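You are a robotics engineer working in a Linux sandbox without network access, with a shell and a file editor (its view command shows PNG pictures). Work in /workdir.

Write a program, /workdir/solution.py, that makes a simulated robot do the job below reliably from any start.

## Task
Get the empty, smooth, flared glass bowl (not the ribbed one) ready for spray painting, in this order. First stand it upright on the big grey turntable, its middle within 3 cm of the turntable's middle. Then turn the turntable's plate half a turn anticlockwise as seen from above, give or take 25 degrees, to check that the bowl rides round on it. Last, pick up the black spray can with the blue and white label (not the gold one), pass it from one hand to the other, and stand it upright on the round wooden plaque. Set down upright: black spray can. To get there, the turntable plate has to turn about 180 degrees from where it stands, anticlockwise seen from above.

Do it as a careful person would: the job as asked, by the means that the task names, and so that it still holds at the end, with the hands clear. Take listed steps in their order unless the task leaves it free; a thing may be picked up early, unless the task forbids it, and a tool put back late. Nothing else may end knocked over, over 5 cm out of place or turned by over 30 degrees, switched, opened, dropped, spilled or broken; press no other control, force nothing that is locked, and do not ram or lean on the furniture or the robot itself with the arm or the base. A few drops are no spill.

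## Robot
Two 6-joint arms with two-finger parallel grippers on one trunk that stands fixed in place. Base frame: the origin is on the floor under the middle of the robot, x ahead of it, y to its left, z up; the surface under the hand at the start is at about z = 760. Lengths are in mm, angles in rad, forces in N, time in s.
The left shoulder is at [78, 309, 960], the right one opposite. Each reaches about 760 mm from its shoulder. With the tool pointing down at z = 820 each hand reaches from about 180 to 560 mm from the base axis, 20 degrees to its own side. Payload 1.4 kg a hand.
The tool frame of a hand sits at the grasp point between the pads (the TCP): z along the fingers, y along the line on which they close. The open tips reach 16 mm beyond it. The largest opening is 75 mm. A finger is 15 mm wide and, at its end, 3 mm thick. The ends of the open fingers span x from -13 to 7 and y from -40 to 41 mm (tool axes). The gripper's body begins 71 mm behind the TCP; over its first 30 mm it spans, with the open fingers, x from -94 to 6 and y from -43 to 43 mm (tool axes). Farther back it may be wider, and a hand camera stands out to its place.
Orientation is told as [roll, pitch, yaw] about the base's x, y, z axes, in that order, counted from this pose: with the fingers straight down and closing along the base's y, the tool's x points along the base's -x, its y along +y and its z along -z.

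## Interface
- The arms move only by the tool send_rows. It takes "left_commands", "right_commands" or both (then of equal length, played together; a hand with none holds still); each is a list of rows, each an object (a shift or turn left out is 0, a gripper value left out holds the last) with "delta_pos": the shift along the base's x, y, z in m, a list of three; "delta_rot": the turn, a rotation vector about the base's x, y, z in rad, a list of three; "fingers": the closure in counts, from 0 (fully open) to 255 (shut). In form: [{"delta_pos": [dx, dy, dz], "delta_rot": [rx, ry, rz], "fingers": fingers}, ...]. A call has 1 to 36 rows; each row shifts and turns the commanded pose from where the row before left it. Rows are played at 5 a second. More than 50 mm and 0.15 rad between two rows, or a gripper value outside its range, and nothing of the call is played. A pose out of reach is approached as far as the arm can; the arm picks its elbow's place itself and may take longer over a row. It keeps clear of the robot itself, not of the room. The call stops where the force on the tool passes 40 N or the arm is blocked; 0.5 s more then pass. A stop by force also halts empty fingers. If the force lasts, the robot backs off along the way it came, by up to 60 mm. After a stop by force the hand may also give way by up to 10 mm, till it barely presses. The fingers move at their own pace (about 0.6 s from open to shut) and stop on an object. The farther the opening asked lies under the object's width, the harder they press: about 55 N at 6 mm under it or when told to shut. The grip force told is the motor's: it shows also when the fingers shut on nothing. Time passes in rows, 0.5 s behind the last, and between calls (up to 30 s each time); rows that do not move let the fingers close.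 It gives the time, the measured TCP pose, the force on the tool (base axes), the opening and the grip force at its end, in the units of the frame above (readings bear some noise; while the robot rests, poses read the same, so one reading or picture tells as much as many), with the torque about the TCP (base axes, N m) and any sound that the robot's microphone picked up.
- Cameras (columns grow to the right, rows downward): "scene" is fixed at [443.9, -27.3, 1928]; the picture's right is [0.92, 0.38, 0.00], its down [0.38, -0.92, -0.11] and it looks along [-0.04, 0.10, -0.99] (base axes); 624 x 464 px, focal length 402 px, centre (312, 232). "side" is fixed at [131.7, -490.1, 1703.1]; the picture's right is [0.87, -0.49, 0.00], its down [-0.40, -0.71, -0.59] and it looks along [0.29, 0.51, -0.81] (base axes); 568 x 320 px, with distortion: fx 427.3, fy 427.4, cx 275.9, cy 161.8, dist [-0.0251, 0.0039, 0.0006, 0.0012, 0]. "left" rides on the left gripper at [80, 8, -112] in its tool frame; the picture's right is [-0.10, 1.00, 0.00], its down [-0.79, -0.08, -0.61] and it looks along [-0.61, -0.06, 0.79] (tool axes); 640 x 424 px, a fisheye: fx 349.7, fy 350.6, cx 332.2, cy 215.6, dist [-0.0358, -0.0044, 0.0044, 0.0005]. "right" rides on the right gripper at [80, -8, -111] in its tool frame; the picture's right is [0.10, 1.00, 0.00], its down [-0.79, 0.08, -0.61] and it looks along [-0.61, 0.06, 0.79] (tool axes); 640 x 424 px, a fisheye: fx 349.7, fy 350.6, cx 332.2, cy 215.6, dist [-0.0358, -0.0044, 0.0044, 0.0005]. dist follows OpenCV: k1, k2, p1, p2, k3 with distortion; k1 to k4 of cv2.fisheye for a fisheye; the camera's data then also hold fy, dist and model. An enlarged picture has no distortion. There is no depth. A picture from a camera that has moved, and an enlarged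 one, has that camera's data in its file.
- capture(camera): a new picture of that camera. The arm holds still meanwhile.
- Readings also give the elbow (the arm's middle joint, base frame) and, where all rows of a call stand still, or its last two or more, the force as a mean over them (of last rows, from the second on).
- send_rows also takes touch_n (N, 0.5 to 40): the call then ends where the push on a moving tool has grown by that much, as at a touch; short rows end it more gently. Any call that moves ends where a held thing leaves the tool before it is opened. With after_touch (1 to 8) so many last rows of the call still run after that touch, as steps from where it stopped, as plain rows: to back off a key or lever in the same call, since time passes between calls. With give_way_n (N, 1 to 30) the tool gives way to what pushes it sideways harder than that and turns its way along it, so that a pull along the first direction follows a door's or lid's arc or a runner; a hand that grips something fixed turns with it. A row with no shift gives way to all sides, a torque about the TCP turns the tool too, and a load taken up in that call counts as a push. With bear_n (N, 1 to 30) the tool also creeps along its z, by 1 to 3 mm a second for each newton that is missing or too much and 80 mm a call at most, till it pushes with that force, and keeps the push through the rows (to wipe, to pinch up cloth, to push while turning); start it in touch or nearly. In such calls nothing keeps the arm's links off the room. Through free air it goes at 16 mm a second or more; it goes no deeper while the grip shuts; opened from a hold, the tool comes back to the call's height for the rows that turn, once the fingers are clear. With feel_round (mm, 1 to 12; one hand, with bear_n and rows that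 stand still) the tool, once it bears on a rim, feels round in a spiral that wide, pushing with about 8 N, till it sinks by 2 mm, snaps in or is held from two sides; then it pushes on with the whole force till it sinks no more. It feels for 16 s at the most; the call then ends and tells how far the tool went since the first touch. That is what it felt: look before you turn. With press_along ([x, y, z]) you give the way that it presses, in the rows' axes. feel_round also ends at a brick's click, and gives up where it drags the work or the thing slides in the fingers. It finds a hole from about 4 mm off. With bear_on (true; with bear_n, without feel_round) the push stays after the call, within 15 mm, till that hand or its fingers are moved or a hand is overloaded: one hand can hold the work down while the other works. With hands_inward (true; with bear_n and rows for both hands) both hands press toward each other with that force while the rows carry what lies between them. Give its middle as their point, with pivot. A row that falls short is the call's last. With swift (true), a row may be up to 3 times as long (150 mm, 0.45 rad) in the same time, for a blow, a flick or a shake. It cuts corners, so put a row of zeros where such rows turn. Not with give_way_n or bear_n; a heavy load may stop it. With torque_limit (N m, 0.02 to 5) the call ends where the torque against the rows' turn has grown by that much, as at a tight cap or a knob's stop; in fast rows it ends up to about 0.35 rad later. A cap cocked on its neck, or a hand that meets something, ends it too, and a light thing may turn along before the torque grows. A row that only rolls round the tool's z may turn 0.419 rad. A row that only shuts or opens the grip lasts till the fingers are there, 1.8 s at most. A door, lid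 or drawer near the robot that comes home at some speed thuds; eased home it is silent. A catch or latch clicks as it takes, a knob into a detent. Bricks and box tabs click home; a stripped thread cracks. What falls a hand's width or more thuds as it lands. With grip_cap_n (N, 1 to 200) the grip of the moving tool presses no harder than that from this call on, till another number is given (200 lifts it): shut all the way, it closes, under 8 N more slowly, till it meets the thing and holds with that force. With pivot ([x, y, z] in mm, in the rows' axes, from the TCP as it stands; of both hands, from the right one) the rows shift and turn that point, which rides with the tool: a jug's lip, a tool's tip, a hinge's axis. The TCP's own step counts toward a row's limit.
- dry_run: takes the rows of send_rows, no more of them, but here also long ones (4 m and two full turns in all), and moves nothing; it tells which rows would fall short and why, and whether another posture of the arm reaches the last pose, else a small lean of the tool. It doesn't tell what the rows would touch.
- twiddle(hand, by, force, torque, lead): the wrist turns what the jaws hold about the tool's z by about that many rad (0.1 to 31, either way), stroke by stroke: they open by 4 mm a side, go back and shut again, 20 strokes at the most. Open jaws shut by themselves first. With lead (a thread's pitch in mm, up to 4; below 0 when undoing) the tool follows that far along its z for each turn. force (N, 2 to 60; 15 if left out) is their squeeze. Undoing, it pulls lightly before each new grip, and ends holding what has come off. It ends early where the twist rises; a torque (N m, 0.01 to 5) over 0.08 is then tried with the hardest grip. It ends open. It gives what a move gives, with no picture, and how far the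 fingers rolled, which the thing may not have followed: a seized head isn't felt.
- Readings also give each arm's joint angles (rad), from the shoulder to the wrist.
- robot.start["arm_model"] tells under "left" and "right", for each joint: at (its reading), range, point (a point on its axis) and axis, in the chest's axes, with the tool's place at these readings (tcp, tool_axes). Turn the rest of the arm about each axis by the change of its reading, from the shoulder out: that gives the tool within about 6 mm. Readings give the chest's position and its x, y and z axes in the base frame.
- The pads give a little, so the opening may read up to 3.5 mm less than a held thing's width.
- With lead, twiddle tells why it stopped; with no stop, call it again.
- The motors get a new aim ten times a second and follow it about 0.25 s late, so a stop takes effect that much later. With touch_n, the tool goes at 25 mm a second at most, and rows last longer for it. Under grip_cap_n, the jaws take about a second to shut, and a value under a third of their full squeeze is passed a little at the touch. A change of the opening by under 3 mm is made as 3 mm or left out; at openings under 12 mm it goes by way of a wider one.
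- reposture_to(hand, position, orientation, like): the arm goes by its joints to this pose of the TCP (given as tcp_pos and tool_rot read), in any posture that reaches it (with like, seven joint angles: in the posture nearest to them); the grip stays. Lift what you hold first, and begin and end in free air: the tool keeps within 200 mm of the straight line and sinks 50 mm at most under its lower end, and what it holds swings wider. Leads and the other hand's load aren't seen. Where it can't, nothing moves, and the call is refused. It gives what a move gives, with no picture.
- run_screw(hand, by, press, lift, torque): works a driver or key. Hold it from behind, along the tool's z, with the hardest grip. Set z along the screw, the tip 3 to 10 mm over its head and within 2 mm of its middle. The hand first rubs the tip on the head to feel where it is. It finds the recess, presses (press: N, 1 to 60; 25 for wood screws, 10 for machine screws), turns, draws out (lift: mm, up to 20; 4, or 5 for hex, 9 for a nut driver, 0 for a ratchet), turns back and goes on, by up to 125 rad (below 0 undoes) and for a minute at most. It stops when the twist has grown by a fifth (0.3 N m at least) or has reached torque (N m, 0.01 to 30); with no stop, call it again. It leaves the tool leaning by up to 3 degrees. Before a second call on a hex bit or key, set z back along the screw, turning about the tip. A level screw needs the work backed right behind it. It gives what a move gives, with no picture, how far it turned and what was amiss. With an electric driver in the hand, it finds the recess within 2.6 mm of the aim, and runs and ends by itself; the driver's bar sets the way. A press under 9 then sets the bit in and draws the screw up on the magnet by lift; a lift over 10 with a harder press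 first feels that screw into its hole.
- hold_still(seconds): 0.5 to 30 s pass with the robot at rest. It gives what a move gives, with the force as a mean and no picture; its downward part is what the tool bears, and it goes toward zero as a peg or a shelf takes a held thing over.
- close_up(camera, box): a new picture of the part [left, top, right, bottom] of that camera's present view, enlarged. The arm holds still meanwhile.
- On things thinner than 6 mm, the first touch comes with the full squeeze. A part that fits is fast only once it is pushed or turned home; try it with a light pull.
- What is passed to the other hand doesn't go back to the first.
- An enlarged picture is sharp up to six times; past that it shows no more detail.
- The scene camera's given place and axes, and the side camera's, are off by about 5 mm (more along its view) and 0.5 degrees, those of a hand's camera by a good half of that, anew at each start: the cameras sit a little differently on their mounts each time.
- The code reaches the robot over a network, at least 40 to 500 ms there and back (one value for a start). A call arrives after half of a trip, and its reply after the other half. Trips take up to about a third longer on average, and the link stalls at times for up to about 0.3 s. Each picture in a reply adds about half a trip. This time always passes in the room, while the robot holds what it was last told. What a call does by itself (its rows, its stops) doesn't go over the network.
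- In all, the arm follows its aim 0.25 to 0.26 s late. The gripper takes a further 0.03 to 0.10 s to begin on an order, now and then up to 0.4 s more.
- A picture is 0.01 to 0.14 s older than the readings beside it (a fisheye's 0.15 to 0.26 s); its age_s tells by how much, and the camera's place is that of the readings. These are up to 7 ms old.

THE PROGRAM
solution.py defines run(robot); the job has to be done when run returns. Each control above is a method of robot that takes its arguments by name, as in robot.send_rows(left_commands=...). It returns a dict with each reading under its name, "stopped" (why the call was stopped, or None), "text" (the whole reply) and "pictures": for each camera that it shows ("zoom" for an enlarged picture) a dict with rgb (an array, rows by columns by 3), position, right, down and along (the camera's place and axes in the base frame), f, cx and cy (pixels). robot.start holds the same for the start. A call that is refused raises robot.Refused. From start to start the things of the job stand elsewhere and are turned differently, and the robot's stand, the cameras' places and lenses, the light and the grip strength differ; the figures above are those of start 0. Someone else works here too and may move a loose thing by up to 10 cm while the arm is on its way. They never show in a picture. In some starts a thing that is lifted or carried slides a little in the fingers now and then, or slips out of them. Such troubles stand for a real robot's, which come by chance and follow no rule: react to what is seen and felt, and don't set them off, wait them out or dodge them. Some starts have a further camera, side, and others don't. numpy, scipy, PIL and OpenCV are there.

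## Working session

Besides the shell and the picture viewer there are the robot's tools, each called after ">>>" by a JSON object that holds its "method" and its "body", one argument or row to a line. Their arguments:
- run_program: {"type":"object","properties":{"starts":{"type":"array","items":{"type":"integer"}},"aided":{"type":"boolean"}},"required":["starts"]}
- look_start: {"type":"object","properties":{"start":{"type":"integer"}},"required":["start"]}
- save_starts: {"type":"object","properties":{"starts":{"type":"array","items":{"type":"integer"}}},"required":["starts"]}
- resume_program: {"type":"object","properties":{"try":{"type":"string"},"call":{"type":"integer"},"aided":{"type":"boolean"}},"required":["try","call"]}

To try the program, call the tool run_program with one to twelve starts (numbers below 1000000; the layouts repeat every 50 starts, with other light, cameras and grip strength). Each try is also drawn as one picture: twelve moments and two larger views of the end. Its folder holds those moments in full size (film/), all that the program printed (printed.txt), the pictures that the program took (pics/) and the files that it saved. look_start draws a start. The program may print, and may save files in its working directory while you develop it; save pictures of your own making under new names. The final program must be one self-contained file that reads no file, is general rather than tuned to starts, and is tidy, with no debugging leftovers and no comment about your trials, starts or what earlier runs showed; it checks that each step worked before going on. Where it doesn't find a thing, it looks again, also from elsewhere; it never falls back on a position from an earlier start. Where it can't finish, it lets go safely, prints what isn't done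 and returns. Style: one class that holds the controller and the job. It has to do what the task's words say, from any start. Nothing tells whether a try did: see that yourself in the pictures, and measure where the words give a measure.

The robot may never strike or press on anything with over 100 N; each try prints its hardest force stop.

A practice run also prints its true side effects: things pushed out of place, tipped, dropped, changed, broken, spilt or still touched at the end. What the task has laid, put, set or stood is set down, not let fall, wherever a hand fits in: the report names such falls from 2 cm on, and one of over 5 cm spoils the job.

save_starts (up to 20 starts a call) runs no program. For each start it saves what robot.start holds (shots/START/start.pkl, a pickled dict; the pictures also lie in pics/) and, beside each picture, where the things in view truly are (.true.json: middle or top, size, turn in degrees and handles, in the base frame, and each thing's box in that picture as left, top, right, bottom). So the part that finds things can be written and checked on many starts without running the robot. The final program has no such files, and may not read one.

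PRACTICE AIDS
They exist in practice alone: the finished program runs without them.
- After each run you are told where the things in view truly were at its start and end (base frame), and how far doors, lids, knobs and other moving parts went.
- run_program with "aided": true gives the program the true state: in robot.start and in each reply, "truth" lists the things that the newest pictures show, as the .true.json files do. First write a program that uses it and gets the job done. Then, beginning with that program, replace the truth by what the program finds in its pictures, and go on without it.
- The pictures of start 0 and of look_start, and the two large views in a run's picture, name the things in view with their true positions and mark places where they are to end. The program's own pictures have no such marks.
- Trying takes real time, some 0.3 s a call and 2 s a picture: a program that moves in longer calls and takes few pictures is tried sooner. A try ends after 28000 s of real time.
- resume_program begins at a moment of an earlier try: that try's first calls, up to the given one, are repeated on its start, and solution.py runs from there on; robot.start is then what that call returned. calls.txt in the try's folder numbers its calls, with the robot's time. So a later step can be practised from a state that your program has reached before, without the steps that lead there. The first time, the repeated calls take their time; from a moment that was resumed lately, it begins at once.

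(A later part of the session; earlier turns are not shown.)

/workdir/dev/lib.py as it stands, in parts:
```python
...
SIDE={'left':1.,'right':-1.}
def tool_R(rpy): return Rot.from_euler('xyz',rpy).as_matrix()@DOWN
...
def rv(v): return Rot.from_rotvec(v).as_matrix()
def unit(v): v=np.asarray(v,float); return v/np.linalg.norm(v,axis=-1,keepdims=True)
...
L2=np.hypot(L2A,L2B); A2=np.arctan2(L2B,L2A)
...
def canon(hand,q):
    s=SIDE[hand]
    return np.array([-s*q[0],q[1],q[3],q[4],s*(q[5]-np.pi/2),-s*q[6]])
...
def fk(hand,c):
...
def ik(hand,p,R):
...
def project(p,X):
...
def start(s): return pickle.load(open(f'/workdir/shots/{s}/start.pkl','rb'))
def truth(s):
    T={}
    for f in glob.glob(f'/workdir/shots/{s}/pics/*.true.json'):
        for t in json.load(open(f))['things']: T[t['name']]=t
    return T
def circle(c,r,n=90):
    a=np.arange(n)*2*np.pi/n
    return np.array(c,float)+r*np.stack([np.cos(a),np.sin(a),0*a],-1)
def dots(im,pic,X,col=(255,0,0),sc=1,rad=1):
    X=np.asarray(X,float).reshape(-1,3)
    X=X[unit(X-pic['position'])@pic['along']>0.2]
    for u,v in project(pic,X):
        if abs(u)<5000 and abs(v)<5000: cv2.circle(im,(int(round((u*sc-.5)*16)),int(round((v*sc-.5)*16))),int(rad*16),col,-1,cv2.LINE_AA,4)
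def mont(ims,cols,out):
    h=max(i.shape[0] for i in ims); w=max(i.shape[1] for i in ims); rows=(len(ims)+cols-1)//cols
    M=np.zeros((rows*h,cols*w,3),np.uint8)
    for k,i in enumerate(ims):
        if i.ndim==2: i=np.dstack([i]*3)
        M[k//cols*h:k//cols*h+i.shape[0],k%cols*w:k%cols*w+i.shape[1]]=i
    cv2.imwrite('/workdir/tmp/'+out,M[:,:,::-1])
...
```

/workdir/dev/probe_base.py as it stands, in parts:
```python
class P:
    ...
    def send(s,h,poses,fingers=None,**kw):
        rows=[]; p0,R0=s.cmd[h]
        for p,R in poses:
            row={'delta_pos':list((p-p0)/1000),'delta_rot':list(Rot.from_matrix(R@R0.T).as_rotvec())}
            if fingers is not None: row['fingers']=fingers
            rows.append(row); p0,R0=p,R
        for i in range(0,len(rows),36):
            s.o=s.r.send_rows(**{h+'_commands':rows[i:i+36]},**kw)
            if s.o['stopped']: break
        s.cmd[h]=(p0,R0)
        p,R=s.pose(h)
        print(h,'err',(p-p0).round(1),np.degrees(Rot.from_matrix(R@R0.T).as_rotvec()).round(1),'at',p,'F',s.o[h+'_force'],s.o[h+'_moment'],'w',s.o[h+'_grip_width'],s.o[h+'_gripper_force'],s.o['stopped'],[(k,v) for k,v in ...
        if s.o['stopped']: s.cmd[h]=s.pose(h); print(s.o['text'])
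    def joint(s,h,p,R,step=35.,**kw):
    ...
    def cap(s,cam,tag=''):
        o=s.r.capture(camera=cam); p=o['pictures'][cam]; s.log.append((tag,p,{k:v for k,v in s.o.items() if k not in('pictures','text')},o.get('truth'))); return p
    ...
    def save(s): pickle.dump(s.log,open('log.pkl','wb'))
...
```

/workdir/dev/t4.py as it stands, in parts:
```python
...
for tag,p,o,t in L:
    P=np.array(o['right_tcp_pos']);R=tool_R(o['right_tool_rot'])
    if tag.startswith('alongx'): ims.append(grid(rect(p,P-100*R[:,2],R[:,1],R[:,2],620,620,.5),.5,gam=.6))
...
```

View /workdir/tmp/m0.png

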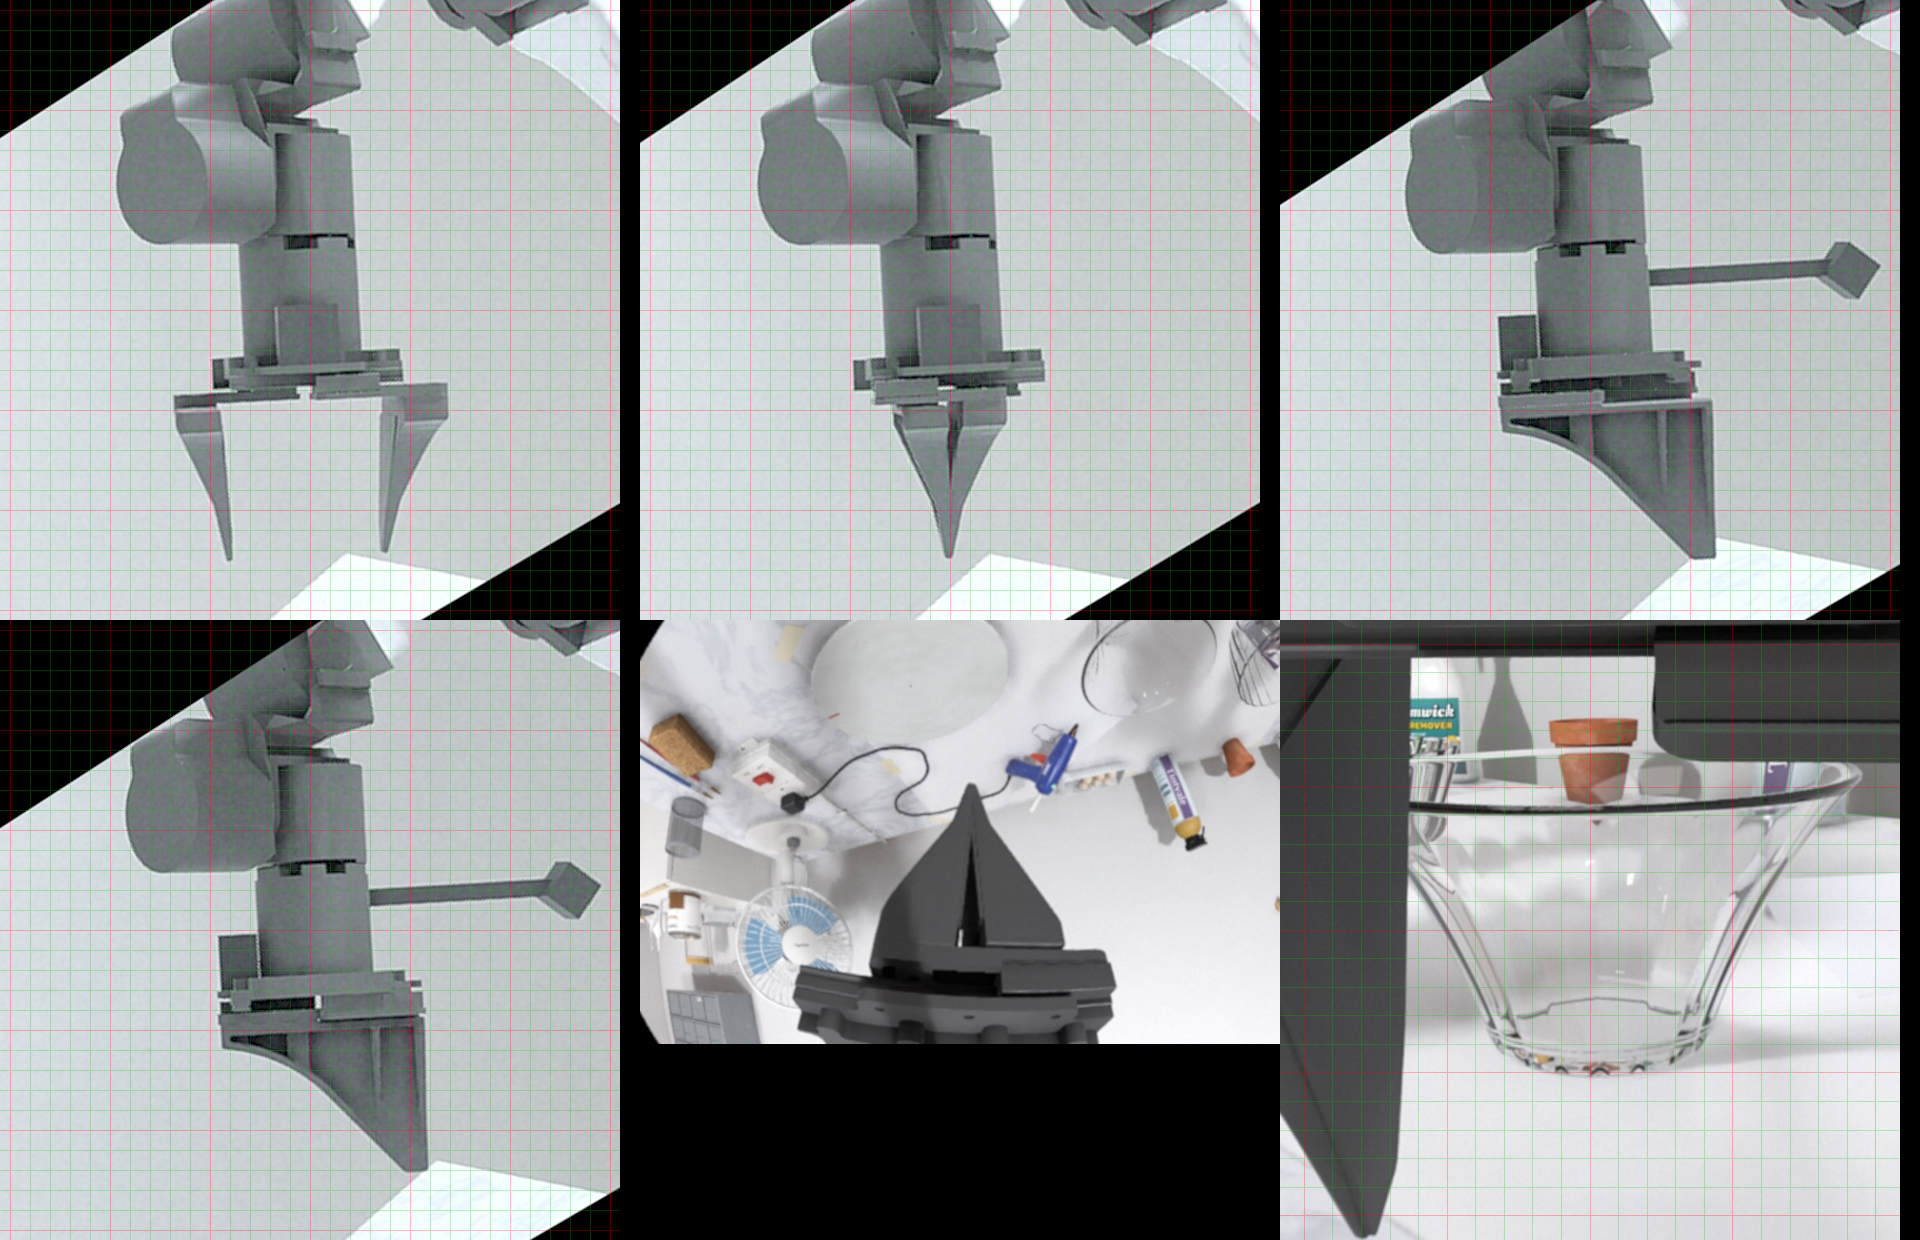

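```bash
cd /workdir/dev; cat >> lib.py <<'E'
def hand_balls(gap):
    g=gap/2; B=[]
    for s in (1,-1):
        for x,y,z,r in ((0,1.5,12,5),(-3,3,3,7),(-1,5,-9,7),(-14,5,-8,7),(-3,9,-24,10),(-18,9,-22,10),(-32,9,-24,9),(-6,15,-43,14),(-28,15,-42,14),(-52,14,-46,13),(-6,17,-58,14),(-32,17,-58,14),(-58,15,-60,14),(-84,13,-60,14)):
            B.append((x,s*(g+y),z,r))
    for x in (-8,-32,-56,-84):
        for y in (-33,-11,11,33): B.append((x,y,-76,15))
    B+=[(-84,0,-98,18),(-44,0,-105,32),(-44,0,-135,32),(-44,0,-165,33),(-44,0,-190,32),(5,0,-123,10),(30,0,-123,10),(55,0,-123,11),(88,0,-122,20)]
    return np.array(B,float)
def arm_balls(hand,c,gap=75.):
    p,R,(sh,el,wr,C,x0,n)=fk(hand,c); B=hand_balls(gap)
    X=p[...,None,:]+np.einsum('...ij,kj->...ki',R,B[:,:3])
    up=np.cross(wr-el,n)/L2
    pts=[C-62*x0,C-30*x0+.5*(wr-C),wr]+[el+t*(wr-el)+up*k for t,k in ((0,0),(.12,35),(.3,38),(.48,28),(.66,18),(.84,8))]+[sh+t*(el-sh) for t in (0,.2,.4,.6,.8)]
    rad=[44,42,46,48,46,38,36,36,38,46,38,36,36,38]
    return np.concatenate([X,np.stack(pts,-2)],-2),np.concatenate([B[:,3],rad])
def draw_balls(im,pic,X,r,col=(255,0,0)):
    for x,q in zip(X,r):
        d=(x-pic['position'])@pic['along']
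        if d<30: continue
        u,v=project(pic,x); cv2.circle(im,(int(u),int(v)),int(q*pic['f']/d),col,1)
E
cat > t5.py <<'E'
from lib import *
from scipy.optimize import least_squares
# slab corners picked by hand: (start,camera,u,v)
obs={'FL':[(0,'scene',284,86),(7,'scene',0,0)][:1]+[(1,'side',480,263),(4,'side',565,222),(5,'side',369,96),(13,'side',505,178),(10,'side',302,71),(21,'scene',419,118)],
     'FR':[(1,'side',279,122),(5,'side',107,136),(10,'side',93,192),(13,'side',211,77),(4,'side',226,130)]}
for k,o in obs.items():
    ps=[start(s)['pictures'][c] for s,c,u,v in o]
    f=lambda X: np.concatenate([project(p,X)-q[2:] for p,q in zip(ps,o)])
    r=least_squares(f,[100,0,890],loss='soft_l1',f_scale=3); print(k,r.x,r.fun.round(0))
ims=[]
for s,c in ((1,'side'),(38,'side'),(17,'side'),(12,'side'),(0,'scene'),(24,'scene')):
    d=start(s); p=dict(d['pictures'][c]); k=1.5 if c=='side' else 1.3
    im=cv2.resize(p['rgb'],None,fx=k,fy=k); im=(255*(im/255)**.7).astype(np.uint8)
    for a in('f','fy','cx','cy'):
        if a in p: p[a]*=k
    for h in SIDE: draw_balls(im,p,*arm_balls(h,canon(h,d[h+'_joint angles'])))
    for z in (890,850):
        q=np.array([[130,400,z],[130,-400,z],[-90,-400,z],[-90,400,z],[130,400,z]],float)
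        dots(im,p,np.concatenate([np.linspace(q[i],q[i+1],40) for i in range(4)]),(0,255,0))
    dots(im,p,np.linspace([0,0,890],[0,0,1600],50),(0,255,0))
    ims.append(im)
mont(ims,2,'m0.png')
E
python3 t5.py
```

```text
FL [168.68775823 429.72806246 847.99540085] [-0.  1.  1. -2. -3.  4.  0.  4.  3. -5.  1.  4.  2. -1.]
FR [ 175.69275626 -424.19730339  856.65189404] [-2.  0.  1.  3. -2. -0.  0. -5.  3.  2.]
```

View /workdir/tmp/m0.png

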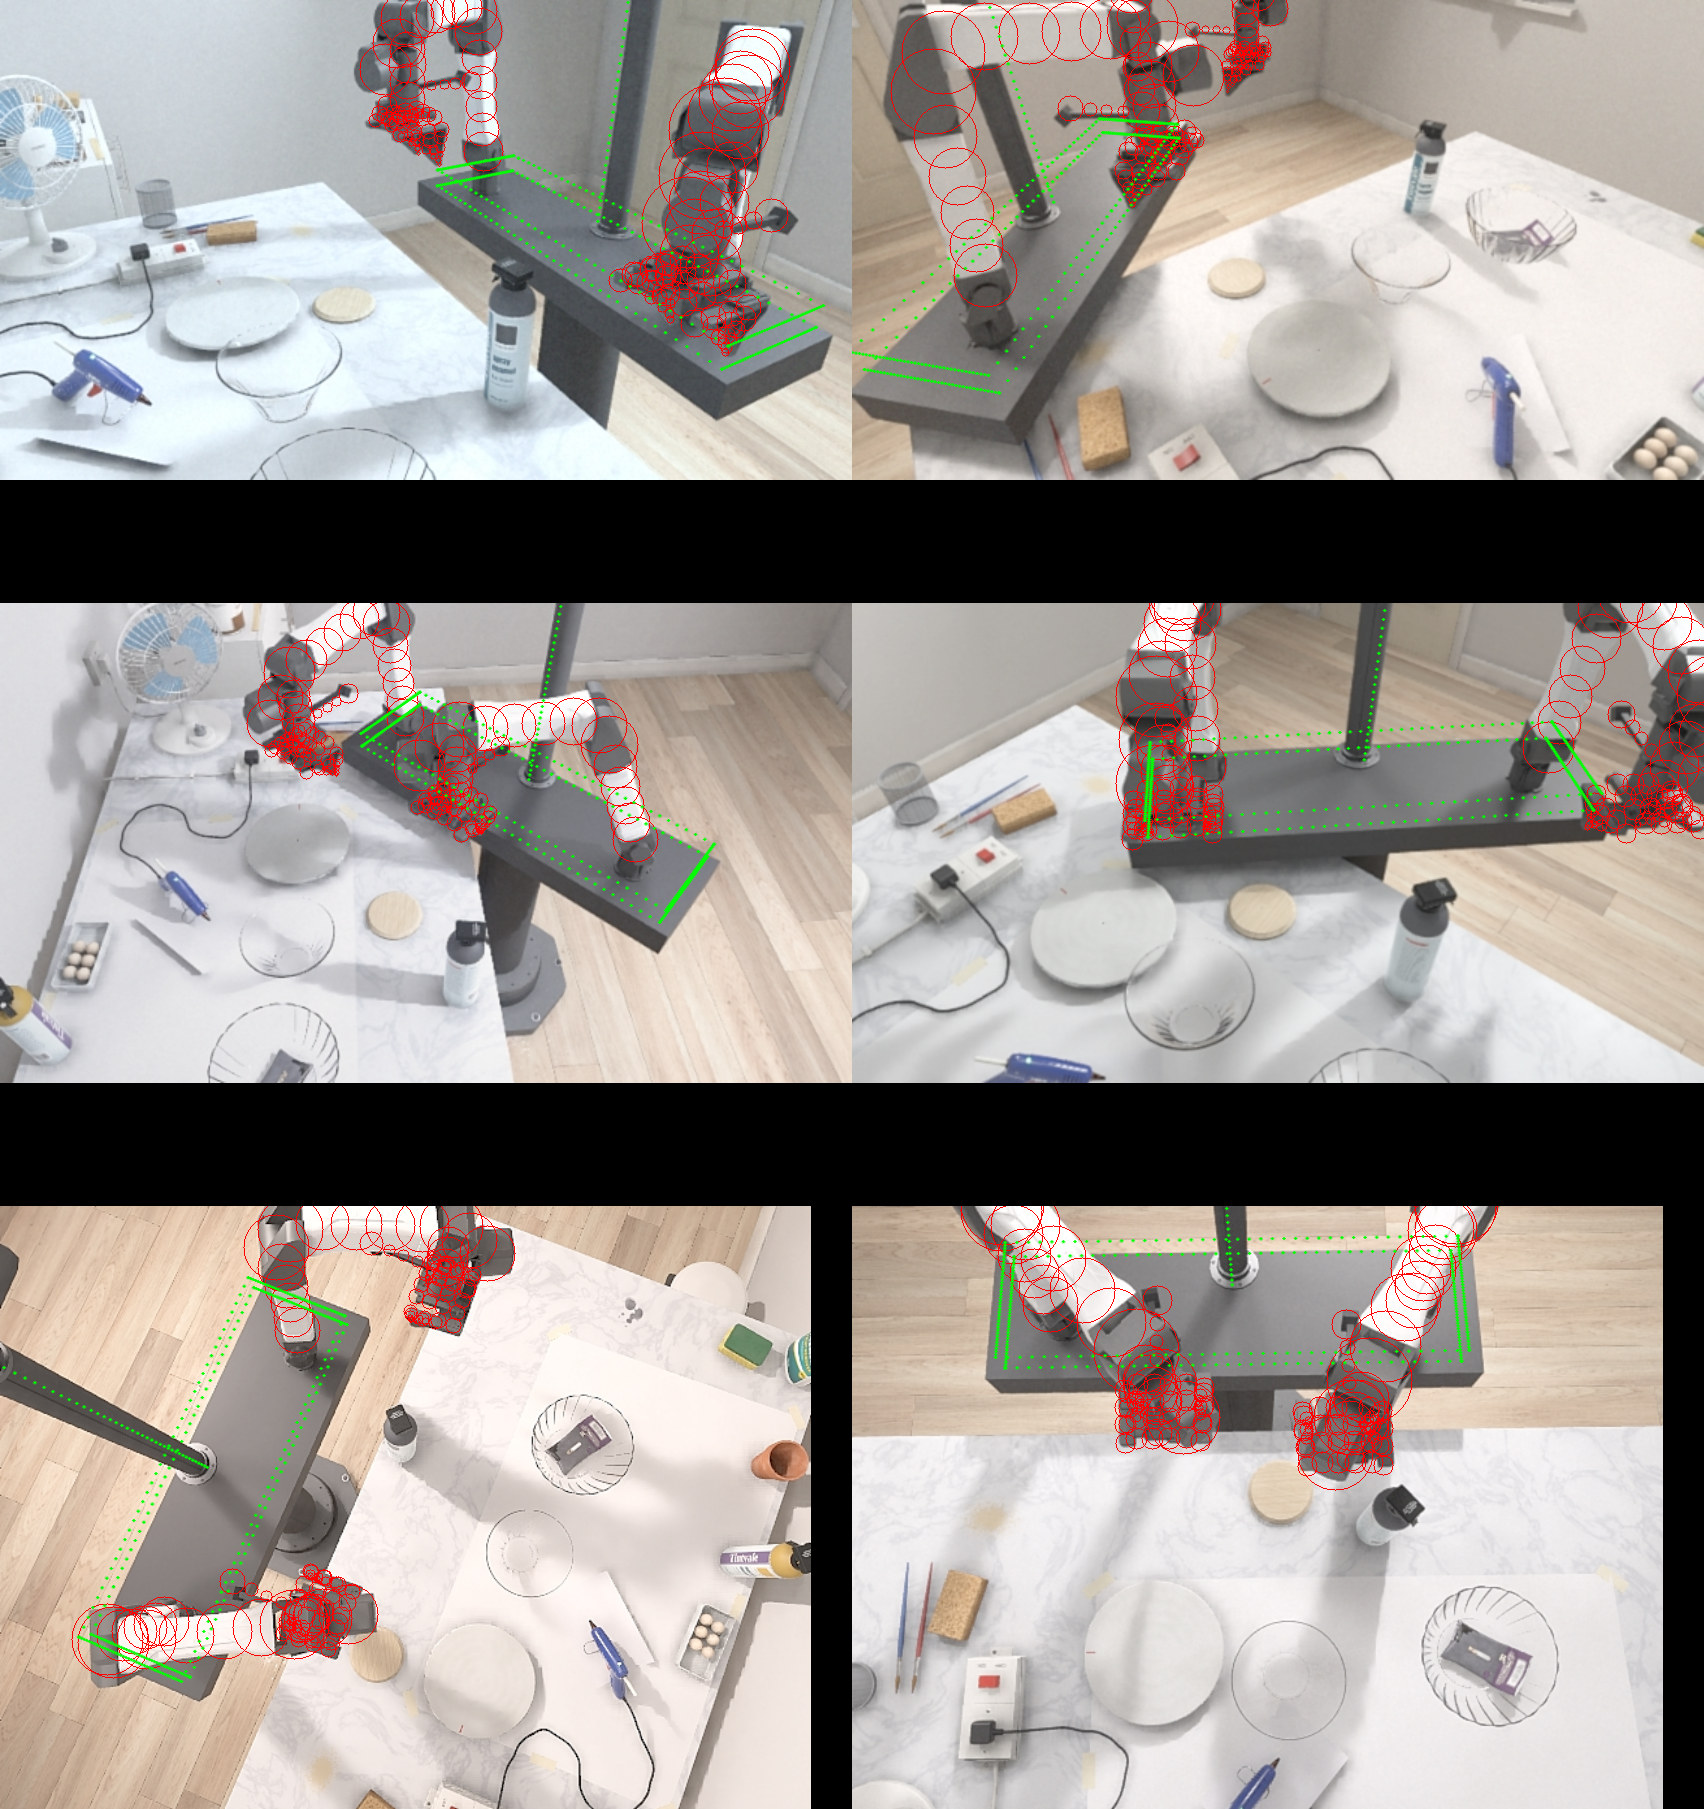

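```bash
cd /workdir/dev; cat > t6.py <<'E'
from lib import *
xs=np.arange(-140,220,2.);zs=np.arange(780,920,2.)
ys=np.arange(360,480,2.)
A=np.zeros((len(zs),len(xs)));B=np.zeros((len(zs),len(ys)))
for s in range(40):
    d=start(s)
    for c in('scene','side'):
        p=d['pictures'][c]; g=np.log(cv2.GaussianBlur(p['rgb'].mean(2).astype(np.float32),(0,0),1)+15)
        m=np.minimum(np.hypot(cv2.Sobel(g,cv2.CV_32F,1,0),cv2.Sobel(g,cv2.CV_32F,0,1)),.6)
        for t in np.linspace(-1,1,21):
            X=np.stack(np.broadcast_arrays(xs[None],400*t,zs[:,None]),-1); uv=(project(p,X)-.5).astype(np.float32)
            A+=cv2.remap(m,uv[...,0],uv[...,1],cv2.INTER_LINEAR)
            for sg in(1,-1):
                X=np.stack(np.broadcast_arrays(40+100*t,sg*ys[None],zs[:,None]),-1); uv=(project(p,X)-.5).astype(np.float32)
                B+=cv2.remap(m,uv[...,0],uv[...,1],cv2.INTER_LINEAR)
from scipy.ndimage import maximum_filter
for M,ax in((A,xs),(B,ys)):
    pk=np.argwhere((M==maximum_filter(M,9)))
    print(sorted([(int(M[i,j]),ax[j].item(),zs[i].item()) for i,j in pk])[::-1][:5])
im=np.hstack([A/A.max(),B/B.max()])[::-1]; cv2.imwrite('../tmp/m0.png',cv2.resize((255*im**2).astype(np.uint8),None,fx=4,fy=4))
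E
python3 t6.py
```

```text
[(681, 162.0, 794.0), (616, 164.0, 858.0), (497, -78.0, 860.0), (350, 202.0, 780.0), (346, 186.0, 780.0)]
[(966, 432.0, 858.0), (727, 428.0, 784.0), (679, 360.0, 780.0), (676, 360.0, 812.0), (673, 360.0, 824.0)]
```

```bash
cd /workdir; cat >> dev/lib.py <<'E'
def clearance(X,r,cyl):
    d=X[...,2]-760-r
    q=np.abs(X-[41.5,0,826.5])-[121.5,430,33.5]
    d=np.minimum(d,np.linalg.norm(np.maximum(q,0),axis=-1)-r)
    d=np.minimum(d,np.hypot(X[...,0],X[...,1])-40-r)
    for x,y,R,top in cyl:
        a=np.hypot(X[...,0]-x,X[...,1]-y)-R; b=X[...,2]-top
        d=np.minimum(d,np.hypot(np.maximum(a,0),np.maximum(b,0))+np.minimum(np.maximum(a,b),0)-r)
    return d.min(-1)
E
cat > dev/p4.py <<'E'
def run(robot):
    s=P(robot); D=np.radians; rng=np.random.default_rng(1)
    def upd(t):
        for x in t or []: s.T[x['name']]=x
    def cyl():
        T=s.T; b=T['flared bowl']['centre'];c=T['black spray paint can']['centre'];t=T['turntable']['top']
        return [(b[0],b[1],100,860),(c[0],c[1],60,990),(t[0],t[1],125,790),(t[0]+235,t[1]+145,120,880),(t[0]+10,t[1]+544,110,850),(t[0]+44,t[1]-269,80,830)]
    def ok(h,c0,c1,m):
        c=c0+np.linspace(0,1,30)[:,None]*(c1-c0); X,r=arm_balls(h,c[3:])
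        return clearance(X[:,:-1],r[:-1],cyl()).min()>m
    for h in SIDE:
        s.joint(h,s.cmd[h][0]+[10,0,55],rv([0,-.35,0])@s.cmd[h][1])
        s.joint(h,*fk(h,np.array([SIDE[h]*1.2,-.3,1.6,1.3,0,0]))[:2])
    s.cap('scene','scene')
    for h in SIDE:
        n=0
        for it in range(200000):
            c=rng.uniform([-1.2,-.3,.5,-1.2,-1.2,-1.9],[1.2,1.5,2.6,1.45,1.2,1.9]); p,R,_=fk(h,c)
            if p[2]>1060 or p[0]<250 or R[2,2]>-.1 or p[1]*SIDE[h]<-120 or abs(p[1])>400: continue
            cam=p+R@[80,0,-111]; al=R@[-.5,0,.86]
            good=0
            for nm,k in(('turntable','top'),('round wooden plaque','centre'),('flared bowl','centre')):
                v=R.T@unit(np.array(s.T[nm][k])-cam)
                good+= v[2]>.6 and -.55<v[0]<-.1*1 and abs(v[1])<.65
            if good<2: continue
            if not ok(h,ik(h,*s.cmd[h])[0],c,35): continue
            s.joint(h,p,R,step=45); s.cap(h,h); upd(s.log[-1][3]); n+=1
            if n==16: break
        park=np.array([SIDE[h]*1.2,-.3,1.6,1.3,0,0]); c0=ik(h,*s.cmd[h])[0]
        if not ok(h,c0,park,20): s.joint(h,*fk(h,np.array([c0[0],c0[1]-.6,c0[2],c0[3],c0[4],c0[5]]))[:2])
        s.joint(h,*fk(h,park)[:2]); upd(s.r.capture(camera='scene')['truth'])
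    s.save()
E
cat dev/lib.py dev/probe_base.py dev/p4.py | sed "s/^        print(h,'err'/        if s.o['stopped'] or any('reach' in k for k in s.o): print(h,'err'/" > solution.py
```

```text
(no output)
```

>>> {"method": "run_program", "body": {
  "starts": [8,14,29],
  "aided": true
}}

```text
start 8: the program ran to its end; ended at 163 s after 75 calls; force stops 0; side effects: none; picture: runs/006_start8/film.png
truly, at the start (base frame, mm): flared bowl middle [629.0, 114.0, 807.0], turned -8.0 degrees; turntable top [628.0, -192.0, 786.0], turned -90.0 degrees; turntable plate middle [628.0, -192.0, 782.0], turned to 0.0 degrees (shut 0.0, open 360.0); black spray paint can middle [429.0, 242.0, 873.0], turned -120.0 degrees; round wooden plaque middle [392.0, -236.0, 766.0], turned 180.0 degrees; black can trigger middle [445.0, 268.0, 960.0], turned to -0.0 degrees (shut 0.0, open 17.0); ribbed bowl middle [638.0, 352.0, 804.0], turned -90.0 degrees; bag of wooden balls middle [646.0, 372.0, 776.0], its own corners [[580.0, 330.0, 774.0], [643.0, 295.0, 770.0], [707.0, 403.0, 802.0], [643.0, 439.0, 805.0]], 86% lying open
truly, at the end (base frame, mm): flared bowl middle [629.0, 114.0, 807.0], turned -8.0 degrees; turntable top [628.0, -192.0, 786.0], turned -90.0 degrees; turntable plate middle [628.0, -192.0, 782.0], turned to 0.0 degrees (shut 0.0, open 360.0); black spray paint can middle [429.0, 242.0, 873.0], turned -120.0 degrees; round wooden plaque middle [392.0, -236.0, 766.0], turned 180.0 degrees; black can trigger middle [445.0, 268.0, 960.0], turned to -0.0 degrees (shut 0.0, open 17.0)
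truly, parts that move: turntable plate turns from 0 (shut) to 360 (open) degrees: 0 at the start, 0 to 0 on the way, 0 at the end; black can trigger turns from 0 (shut) to 17 (open) degrees: -0 at the start, -0 to -0 on the way, -0 at the end; gold can trigger turns from 0 (shut) to 17 (open) degrees: -0 at the start, -0 to -0 on the way, -0 at the end; wire stand turns from 0 (shut) to 60 (open) degrees: -0 at the start, -0 to -0 on the way, -0 at the end; loaded glue stick slides from 0 (shut) to 100 (open) mm: 30 at the start, 30 to 30 on the way, 30 at the end; glue gun trigger turns from 0 (shut) to 18 (open) degrees: -0 at the start, -0 to -0 on the way, -0 at the end; outlet switch turns from -14 (shut) to 14 (open) degrees: 14 at the start, 14 to 14 on the way, 14 at the end

start 14: the program ran to its end; ended at 130 s after 73 calls; force stops 0; side effects: none; picture: runs/006_start14/film.png
truly, at the start (base frame, mm): flared bowl middle [592.0, 71.0, 807.0], turned 15.0 degrees; turntable top [578.0, -192.0, 786.0], turned -90.0 degrees; turntable plate middle [578.0, -192.0, 782.0], turned to 0.0 degrees (shut 0.0, open 360.0); black spray paint can middle [291.0, 116.0, 873.0], turned 26.0 degrees; round wooden plaque middle [266.0, -158.0, 766.0], turned -8.0 degrees; black can trigger middle [263.0, 102.0, 960.0], turned to -0.0 degrees (shut 0.0, open 17.0); ribbed bowl middle [588.0, 352.0, 804.0], turned -90.0 degrees; bag of wooden balls middle [596.0, 372.0, 776.0], its own corners [[530.0, 330.0, 774.0], [593.0, 295.0, 770.0], [657.0, 403.0, 802.0], [593.0, 439.0, 805.0]], 86% lying open
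truly, at the end (base frame, mm): flared bowl middle [592.0, 71.0, 807.0], turned 15.0 degrees; turntable top [578.0, -192.0, 786.0], turned -90.0 degrees; turntable plate middle [578.0, -192.0, 782.0], turned to 0.0 degrees (shut 0.0, open 360.0); black spray paint can middle [291.0, 116.0, 873.0], turned 26.0 degrees; round wooden plaque middle [266.0, -158.0, 766.0], turned -8.0 degrees
truly, parts that move: turntable plate turns from 0 (shut) to 360 (open) degrees: 0 at the start, 0 to 0 on the way, 0 at the end; black can trigger turns from 0 (shut) to 17 (open) degrees: -0 at the start, -0 to -0 on the way, -0 at the end; wire stand turns from 0 (shut) to 60 (open) degrees: -0 at the start, -0 to -0 on the way, -0 at the end; loaded glue stick slides from 0 (shut) to 100 (open) mm: 30 at the start, 30 to 30 on the way, 30 at the end; glue gun trigger turns from 0 (shut) to 18 (open) degrees: -0 at the start, -0 to -0 on the way, -0 at the end; outlet switch turns from -14 (shut) to 14 (open) degrees: 14 at the start, 14 to 14 on the way, 14 at the end; desk fan speed dial turns from 0 (shut) to 120 (open) degrees: 0 at the start, 0 to 0 on the way, 0 at the end; desk fan vanes turns from 0 (shut) to 180 (open) degrees: 0 at the start, 0 to 0 on the way, 0 at the end

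start 29: the program ran to its end; ended at 131 s after 73 calls; force stops 0; side effects: none; picture: runs/006_start29/film.png
truly, at the start (base frame, mm): flared bowl middle [522.0, 124.0, 807.0], turned -91.0 degrees; turntable top [578.0, -192.0, 786.0], turned -90.0 degrees; turntable plate middle [578.0, -192.0, 782.0], turned to 0.0 degrees (shut 0.0, open 360.0); black spray paint can middle [327.0, 182.0, 873.0], turned 101.0 degrees; round wooden plaque middle [333.0, -11.0, 766.0], turned 45.0 degrees; black can trigger middle [333.0, 152.0, 960.0], turned to -0.0 degrees (shut 0.0, open 17.0); ribbed bowl middle [588.0, 352.0, 804.0], turned -90.0 degrees; bag of wooden balls middle [596.0, 373.0, 776.0], its own corners [[530.0, 330.0, 774.0], [593.0, 295.0, 770.0], [657.0, 403.0, 802.0], [593.0, 439.0, 805.0]], 86% lying open
truly, at the end (base frame, mm): flared bowl middle [522.0, 124.0, 807.0], turned -91.0 degrees; turntable top [578.0, -192.0, 786.0], turned -90.0 degrees; turntable plate middle [578.0, -192.0, 782.0], turned to 0.0 degrees (shut 0.0, open 360.0); black spray paint can middle [327.0, 182.0, 873.0], turned 101.0 degrees; round wooden plaque middle [333.0, -11.0, 766.0], turned 45.0 degrees
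truly, parts that move: turntable plate turns from 0 (shut) to 360 (open) degrees: 0 at the start, 0 to 0 on the way, 0 at the end; black can trigger turns from 0 (shut) to 17 (open) degrees: -0 at the start, -0 to -0 on the way, -0 at the end; wire stand turns from 0 (shut) to 60 (open) degrees: -0 at the start, -0 to -0 on the way, -0 at the end; loaded glue stick slides from 0 (shut) to 100 (open) mm: 30 at the start, 30 to 30 on the way, 30 at the end; glue gun trigger turns from 0 (shut) to 18 (open) degrees: -0 at the start, -0 to -0 on the way, -0 at the end; gold can trigger turns from 0 (shut) to 17 (open) degrees: -0 at the start, -0 to -0 on the way, -0 at the end; outlet switch turns from -14 (shut) to 14 (open) degrees: 14 at the start, 14 to 14 on the way, 14 at the end
```

```bash
cd /workdir/dev; cat > vis.py <<'E'
from lib import *
def edge_field(rgb,mask=None,sigma=1.0):
    im=cv2.GaussianBlur(rgb.astype(np.float32),(0,0),sigma)
    r,g,b=np.moveaxis(im,-1,0); lum=(r+g+b)/3
    ch=np.dstack([22*np.sqrt(lum+8),1.2*(r-b),1.2*(g-(r+b)/2)])
    gx=cv2.Sobel(ch,cv2.CV_32F,1,0)/8; gy=cv2.Sobel(ch,cv2.CV_32F,0,1)/8
    c=(gx*gx-gy*gy).sum(-1); s=2*(gx*gy).sum(-1); e=np.hypot(c,s)+1e-6; m=np.sqrt(e); a=np.arctan2(s,c)/2
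    v,u=np.indices(m.shape,dtype=np.float32); ca,sa=np.cos(a),np.sin(a)
    thin=(m>=cv2.remap(m,u+ca,v+sa,cv2.INTER_LINEAR))&(m>cv2.remap(m,u-ca,v-sa,cv2.INTER_LINEAR))
    floor=max(1.0,2.5*np.percentile(m,40))
    w=thin*e/(e+floor**2)
    if mask is not None: w=w*~mask
    return np.dstack([w*c/e,w*s/e]).astype(np.float32)
def sample(F,uv):
    a=(uv-.5).astype(np.float32).reshape(-1,uv.shape[-2],2)
    return cv2.remap(F,a,None,cv2.INTER_LINEAR).reshape(uv.shape[:-1]+F.shape[2:])
def hand_mask(pic,p,R,gap):
    m=np.zeros(pic['rgb'].shape[:2],np.uint8)
    for s in (1,-1):
        g=gap/2
        pts=[(6,g,16),(-6,g,16),(6,g+3,16),(6,g+12,-20),(6,g+28,-50),(6,g+28,-70),(6,g,-70),(-50,g,-33),(-97,g,-55),(-97,g+28,-60)]
        uv=project(pic,p+(np.array(pts)*[1,s,1])@R.T)
        cv2.fillConvexPoly(m,cv2.convexHull(uv.astype(np.int32)),1)
    uv=project(pic,p+np.array([(x,y,z) for x in(8,-97) for y in(-48,0,48) for z in(-60,-90)])@R.T)
    cv2.fillConvexPoly(m,cv2.convexHull(uv.astype(np.int32)),1)
    near=cv2.dilate(m,np.ones((31,31),np.uint8))>0
    lum=pic['rgb'].mean(-1)
    dark=(near&(lum<np.median(lum[m>0])*1.6+15))|(lum<6)
    dark=cv2.morphologyEx(dark.astype(np.uint8),cv2.MORPH_OPEN,np.ones((3,3),np.uint8))
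    return cv2.dilate(dark,np.ones((7,7),np.uint8))>0
def ring(c,r,n,hw=0.):
    a=np.arange(n)*2*np.pi/n; e=np.stack([np.cos(a),np.sin(a),0*a],-1)
    return np.hstack([np.array(c,float)+r*e,np.cross([0,0,1],e),np.full((n,1),hw)])
def facing(O,c,eye,k=0):
    return O[(unit((O[:,:3]-c)*[1,1,0])*unit(eye-O[:,:3])).sum(1)>k]
def place(pic,O,pivot,th):
    th=np.atleast_2d(th); R=Rot.from_rotvec(th[:,3:]).as_matrix()
    X=np.einsum('mij,nj->mni',R,O[:,:3]-pivot)+pivot+th[:,None,:3]; T=np.einsum('mij,nj->mni',R,O[:,3:6])
    uv=project(pic,X); t=project(pic,X+T)-uv; k=np.linalg.norm(t,axis=-1,keepdims=True)+1e-9
    n=np.stack([t[...,1],-t[...,0]],-1)/k
    d=X-pic['position']; dist=np.linalg.norm(d,axis=-1)
    uv=uv+n*(O[:,6]*pic['f']/dist)[...,None]
    uv[d@pic['along']<.25*dist]=-99
    return uv,n,k[...,0]
def agree(F,uv,n):
    v=sample(F,uv); return v[...,0]*(n[...,0]**2-n[...,1]**2)+v[...,1]*2*n[...,0]*n[...,1],np.hypot(v[...,0],v[...,1])
def align(pic,F,O,pivot,cov,seeds=3000,keep=6,rng=np.random.default_rng(0)):
    Lc=np.linalg.cholesky(cov); 
    uv,n,k=place(pic,O,pivot,np.zeros(6))
    step=np.linalg.norm(np.diff(O[:,:3],axis=0),axis=1); wt=np.minimum(k[0]*np.median(step)/12,1)
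    Z=rng.normal(size=(seeds,6)); Z[0]=0
    B=cv2.GaussianBlur(F,(0,0),4)*10; sub=slice(None,None,max(1,len(O)//120))
    uv,n,_=place(pic,O[sub],pivot,Z@Lc.T); sc=agree(B,uv,n)[0]@wt[sub]*sub.step-.25*(Z*Z).sum(1)
    Z=np.vstack([Z[np.argsort(-sc)[:keep]],np.zeros(6)])
    G=cv2.GaussianBlur(F,(0,0),.7)*1.75
    for sig in (6,6,5,4,4,3,3,2.5,2,2,1.5,1.5,1.2,1,1):
        off=np.linspace(-2.5*sig,2.5*sig,int(5*sig)+3); ker=np.exp(-.5*(off/sig)**2)*(off[1]-off[0])
        th=Z@Lc.T; uv,n,_=place(pic,O,pivot,th)
        a,m=agree(G,uv[:,:,None]+off[:,None]*n[:,:,None],n[:,:,None]); resp=np.maximum(a-.75*m,0)*4*ker
        tot=resp.sum(-1); res=(resp*off).sum(-1)/(tot+1e-6); w=tot/(tot+.3)*wt/sig**2
        J=np.stack([((place(pic,O,pivot,th+.01*Lc[:,i])[0]-uv)*n).sum(-1)/.01 for i in range(6)],-1); J[np.abs(J)>1e3]=0
        H=np.einsum('mni,mn,mnj->mij',J,w,J)
        Z=Z+np.linalg.solve(H+np.eye(6),(np.einsum('mni,mn->mi',J,w*res)-Z)[...,None])[...,0]
    hit=np.minimum(tot/1.2,1); sc=hit@wt-.5*(Z*Z).sum(1); b=np.argmax(sc); Li=np.linalg.inv(Lc)
    return Z[b]@Lc.T,Li.T@H[b]@Li,sc[b],hit[b],uv[b]
E
cat > t7.py <<'E'
from vis import *
import sys,time
np.set_printoptions(precision=1,suppress=True,linewidth=200)
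def world(T,eye,RP=118.5):
    t=np.array(T['turntable']['top']);q=np.array(T['round wooden plaque']['centre']);b=np.array(T['flared bowl']['centre']);c=np.array(T['black spray paint can']['centre'])
    O=[ring(t,RP,100),facing(ring(t-[0,0,9],RP+1.5,100),t,eye,.15),ring(q+[0,0,6],52,50),facing(ring(q-[0,0,3],60,50),q,eye,-.1),ring(b+[0,0,45],88.5,80,1.5),ring(b+[0,0,45],88.5,80,-1.5)]
    return np.vstack(O)
if __name__=='__main__':
  out={}
  for s in (8,14,29):
    L=pickle.load(open(f'../runs/006_start{s}/log.pkl','rb')); T=truth(s); ims=[]; out[s]=[]
    for tag,p,o,t in L[1:]:
        P=np.array(o[tag+'_tcp_pos']);R=tool_R(o[tag+'_tool_rot'])
        t0=time.time(); m=hand_mask(p,P,R,75); F=edge_field(p['rgb'],m); O=world(T,p['position'])
        th,H,sc,hit,uv=align(p,F,O,P,np.diag([8,8,8,.045,.045,.045])**2)
        c=canon(tag,o[tag+'_joint angles'])
        print(s,tag,np.degrees(c).round(0),'dp',-th[:3],'dr',-np.degrees(th[3:]),'tool',-np.degrees(R.T@th[3:]),'sc %.0f'%sc,'sd',np.sqrt(np.diag(np.linalg.inv(H+1e-6*np.eye(6))))*[1,1,1,57,57,57])
        out[s].append((tag,c,th,H,sc,P,R))
        im=p['rgb'].copy(); im[m]//=2
        for (u,v),h in zip(uv,hit): cv2.circle(im,(int(u),int(v)),1,(0,200,0) if h>.5 else (255,0,0),-1)
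        ims.append(cv2.resize(im,None,fx=.75,fy=.75,interpolation=cv2.INTER_AREA))
    mont(ims[::2],4,f'f{s}.png')
  pickle.dump(out,open('../tmp/err.pkl','wb')); print(time.time()-t0)
E
python3 t7.py | head -34 | cut -c1-190
```

```text
8 left [ 34.  -4. 125.  58. -44.  28.] dp [-2.6  7.1 -1.2] dr [ 2.  -2.  -0.9] tool [-1.  -1.   2.6] sc 29 sd [6.  2.7 2.6 0.2 0.2 0.6]
8 left [ 45.  29. 117.  60. -61.  99.] dp [ 0.7  0.  12. ] dr [3.4 0.5 0.3] tool [-1.9  2.7  1. ] sc 30 sd [24.2 16.   2.1  0.2  0.2  2.5]
8 left [ 30.  42.  97.  69. -57.  92.] dp [-1.6 -4.8  9.7] dr [ 2.8  0.6 -2.6] tool [0.5 3.6 1.2] sc 22 sd [25.9 13.9  2.7  0.3  0.4  2.8]
8 left [ 34. -13. 130.  41. -62.  44.] dp [-2.8  6.1 -1.8] dr [ 2.  -2.4 -0.8] tool [-0.5 -0.5  3.2] sc 31 sd [8.6 3.3 2.2 0.2 0.2 0.9]
8 left [ 31.  -1. 139.  40. -64. -20.] dp [ 1.3 -4.8  1.3] dr [0.2 0.6 0.7] tool [-0.3 -0.6 -0.7] sc 26 sd [8.8 4.  5.2 0.3 0.4 0.8]
8 left [ 38.  -3. 101.  72. -50.  53.] dp [0.5 7.  0.5] dr [ 2.  -1.3 -1. ] tool [-0.8  0.1  2.4] sc 31 sd [9.6 2.5 3.7 0.3 0.3 0.8]
8 left [ 33.  42.  67.  79. -60. -96.] dp [-8.5  2.   3. ] dr [ 2.4 -1.4 -0.6] tool [ 1.  -1.2  2.4] sc 58 sd [1.5 1.  2.3 0.2 0.3 0.2]
8 left [  2.  37.  69.  21. -50. 101.] dp [-5.6  7.5  5.7] dr [ 0.6 -2.2  0.4] tool [-1.1  0.9  1.8] sc 76 sd [1.  0.4 0.8 0.1 0.3 0.2]
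8 left [-50.  -6. 114.  38.  -4.  65.] dp [-4.4 -5.1  2.3] dr [-1.8 -2.9 -0.6] tool [-3.1 -0.9  1.3] sc 31 sd [3.4 3.1 3.1 0.4 0.4 0.5]
8 left [-34. -17. 120.  35. -18.  -2.] dp [-2.9  4.3  4.7] dr [-0.3 -2.6 -0.7] tool [-0.4 -1.9  2. ] sc 63 sd [1.4 1.7 1.  0.2 0.2 0.2]
8 left [-27.  63.  34.  73. -44. -90.] dp [-14.6   0.3  -2.8] dr [-0.5 -4.4 -0.6] tool [ 2.3 -1.4  3.5] sc 46 sd [1.  1.2 1.6 0.4 0.2 0.2]
8 left [-59.  30.  65.  55.  30. -51.] dp [-4.6 -9.9  9.3] dr [-0.3 -0.8  0.8] tool [-0.2 -0.9 -0.8] sc 54 sd [0.9 2.1 1.3 0.2 0.2 0.3]
8 left [-54.   5. 103.  27.   1. -14.] dp [-9.6  0.8  3.8] dr [-0.5 -2.7 -0.6] tool [-0.4 -2.2  1.7] sc 44 sd [1.3 2.2 0.9 0.2 0.2 0.3]
8 left [-24.  24.  64.  68. -29. -16.] dp [-5.5  5.9  1.2] dr [-0.2 -3.1 -1.1] tool [-0.  -2.   2.7] sc 77 sd [0.8 1.1 0.8 0.1 0.2 0.1]
8 left [-32.  -5. 149. -16. -51.   1.] dp [-2.9 -4.   3.7] dr [-0.1 -2.8  1.1] tool [-1.8 -1.2  2.2] sc 36 sd [3.6 5.2 2.3 0.3 0.3 0.8]
8 left [-68.  51.  56.  64.  63.  67.] dp [-8.  -8.2  5.7] dr [-0.4 -0.5 -0.1] tool [-0.5  0.1 -0.5] sc 55 sd [1.  2.  1.2 0.3 0.3 0.2]
8 right [-42.   2. 113.  72.  67.   4.] dp [-1.   7.  -2.4] dr [-1.5 -2.3  1.1] tool [-0.3  0.  -3. ] sc 55 sd [1.  1.  2.  0.2 0.3 0.2]
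8 right [ 35.   2. 128.  36. -38.  96.] dp [-0.5 -4.2 -5.1] dr [-2.   1.2  2.7] tool [-0.1 -0.3 -3.5] sc 66 sd [0.4 0.5 0.6 0.2 0.1 0.2]
8 right [-21.  43.  77.  74.  62.   9.] dp [-3.8  5.5 -3.6] dr [-0.3 -3.2  1.2] tool [-0.5 -0.1 -3.4] sc 77 sd [0.5 0.4 0.7 0.1 0.1 0.1]
8 right [-24.  14. 132.   8.  51. -96.] dp [ 0.7  7.8 -1.1] dr [-0.9 -1.   1.1] tool [-0.1 -0.2 -1.7] sc 82 sd [0.7 0.8 0.4 0.1 0.1 0.2]
8 right [ -5.  25. 108.  24.  53. -15.] dp [-2.2  1.2  2.1] dr [-1.2 -0.8  1.1] tool [ 0.4  0.8 -1.6] sc 69 sd [0.6 1.6 0.7 0.1 0.1 0.5]
8 right [ 31.  -4. 119.  36.  -2.  34.] dp [-2.3 -3.4 -6.2] dr [-1.6 -0.5  2.5] tool [ 0.3  0.1 -3. ] sc 65 sd [0.5 0.7 0.9 0.1 0.2 0.1]
8 right [ 45.   2. 110.  50. -39. -54.] dp [-2.2 -2.1 -5.8] dr [-2.3  0.1  1.9] tool [ 0.7  0.7 -2.8] sc 54 sd [0.9 1.9 1.3 0.4 0.2 0.1]
8 right [ 26. -11. 133.  21. -14.  59.] dp [-2.3 -2.3 -7.6] dr [-1.9  0.   2.7] tool [-0.1  0.2 -3.3] sc 87 sd [0.3 0.5 0.6 0.1 0.1 0.1]
8 right [ -4.  13. 102.  60.  16.  76.] dp [-6.8  4.3 -8.9] dr [ 0.  -1.7  2.5] tool [-1.   0.1 -2.8] sc 54 sd [0.6 1.1 0.9 0.3 0.2 0.1]
8 right [ 11. -13. 147.   7.  -8. -73.] dp [ 0.4  1.1 -3.7] dr [-1.9  0.3  2.3] tool [-0.2  0.  -3. ] sc 58 sd [0.4 0.6 0.9 0.2 0.2 0.1]
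8 right [-14.   2. 140.  23.  24.  81.] dp [-1.6  6.1 -4.8] dr [-0.8 -1.   2.7] tool [ 0.   0.1 -2.9] sc 64 sd [0.2 0.5 0.6 0.2 0.1 0.1]
8 right [-27.  38. 102.  60.  62.  17.] dp [ 1.   6.4 -4.3] dr [ 0.2 -2.5  1.4] tool [-0.6  0.8 -2.7] sc 68 sd [0.8 0.7 0.8 0.1 0.3 0.2]
8 right [ 53. -10. 123.  27. -42.  37.] dp [-3.5  3.4 -5.2] dr [-3.5 -0.   0.5] tool [ 1.6 -0.1 -3.2] sc 50 sd [1.2 2.7 1.2 0.2 0.2 0.4]
8 right [-30.   6. 142.  -3.  60. -36.] dp [-2.4  2.   0.1] dr [-1.3 -1.   0.9] tool [-0.1  0.2 -1.9] sc 67 sd [1.5 2.  0.9 0.1 0.1 0.4]
8 right [-17.  31. 122.   1.  46.  98.] dp [-1.6  2.1 -1.5] dr [-0.9 -1.6  1.9] tool [ 0.2  0.5 -2.6] sc 52 sd [0.3 0.5 0.4 0.3 0.1 0.1]
8 right [-25. -10. 114.  64.  41. -57.] dp [-2.8  2.7 -2.4] dr [-0.4 -1.1  1.9] tool [-0.6 -0.2 -2.2] sc 51 sd [1.4 1.5 2.3 0.2 0.2 0.2]
14 left [ 34.  -5. 125.  58. -44.  28.] dp [  0.5 -13.3   0.8] dr [-1.6  5.8  1. ] tool [-0.2  4.  -4.7] sc 27 sd [7.8 3.9 3.2 0.2 0.4 0.8]
14 left [-28.  31.  60.  72. -25.  14.] dp [ 1.7  8.6 -9.4] dr [3.4 2.8 0.2] tool [-0.8  4.1 -1.4] sc 88 sd [0.5 0.5 0.5 0.1 0.1 0.1]
```

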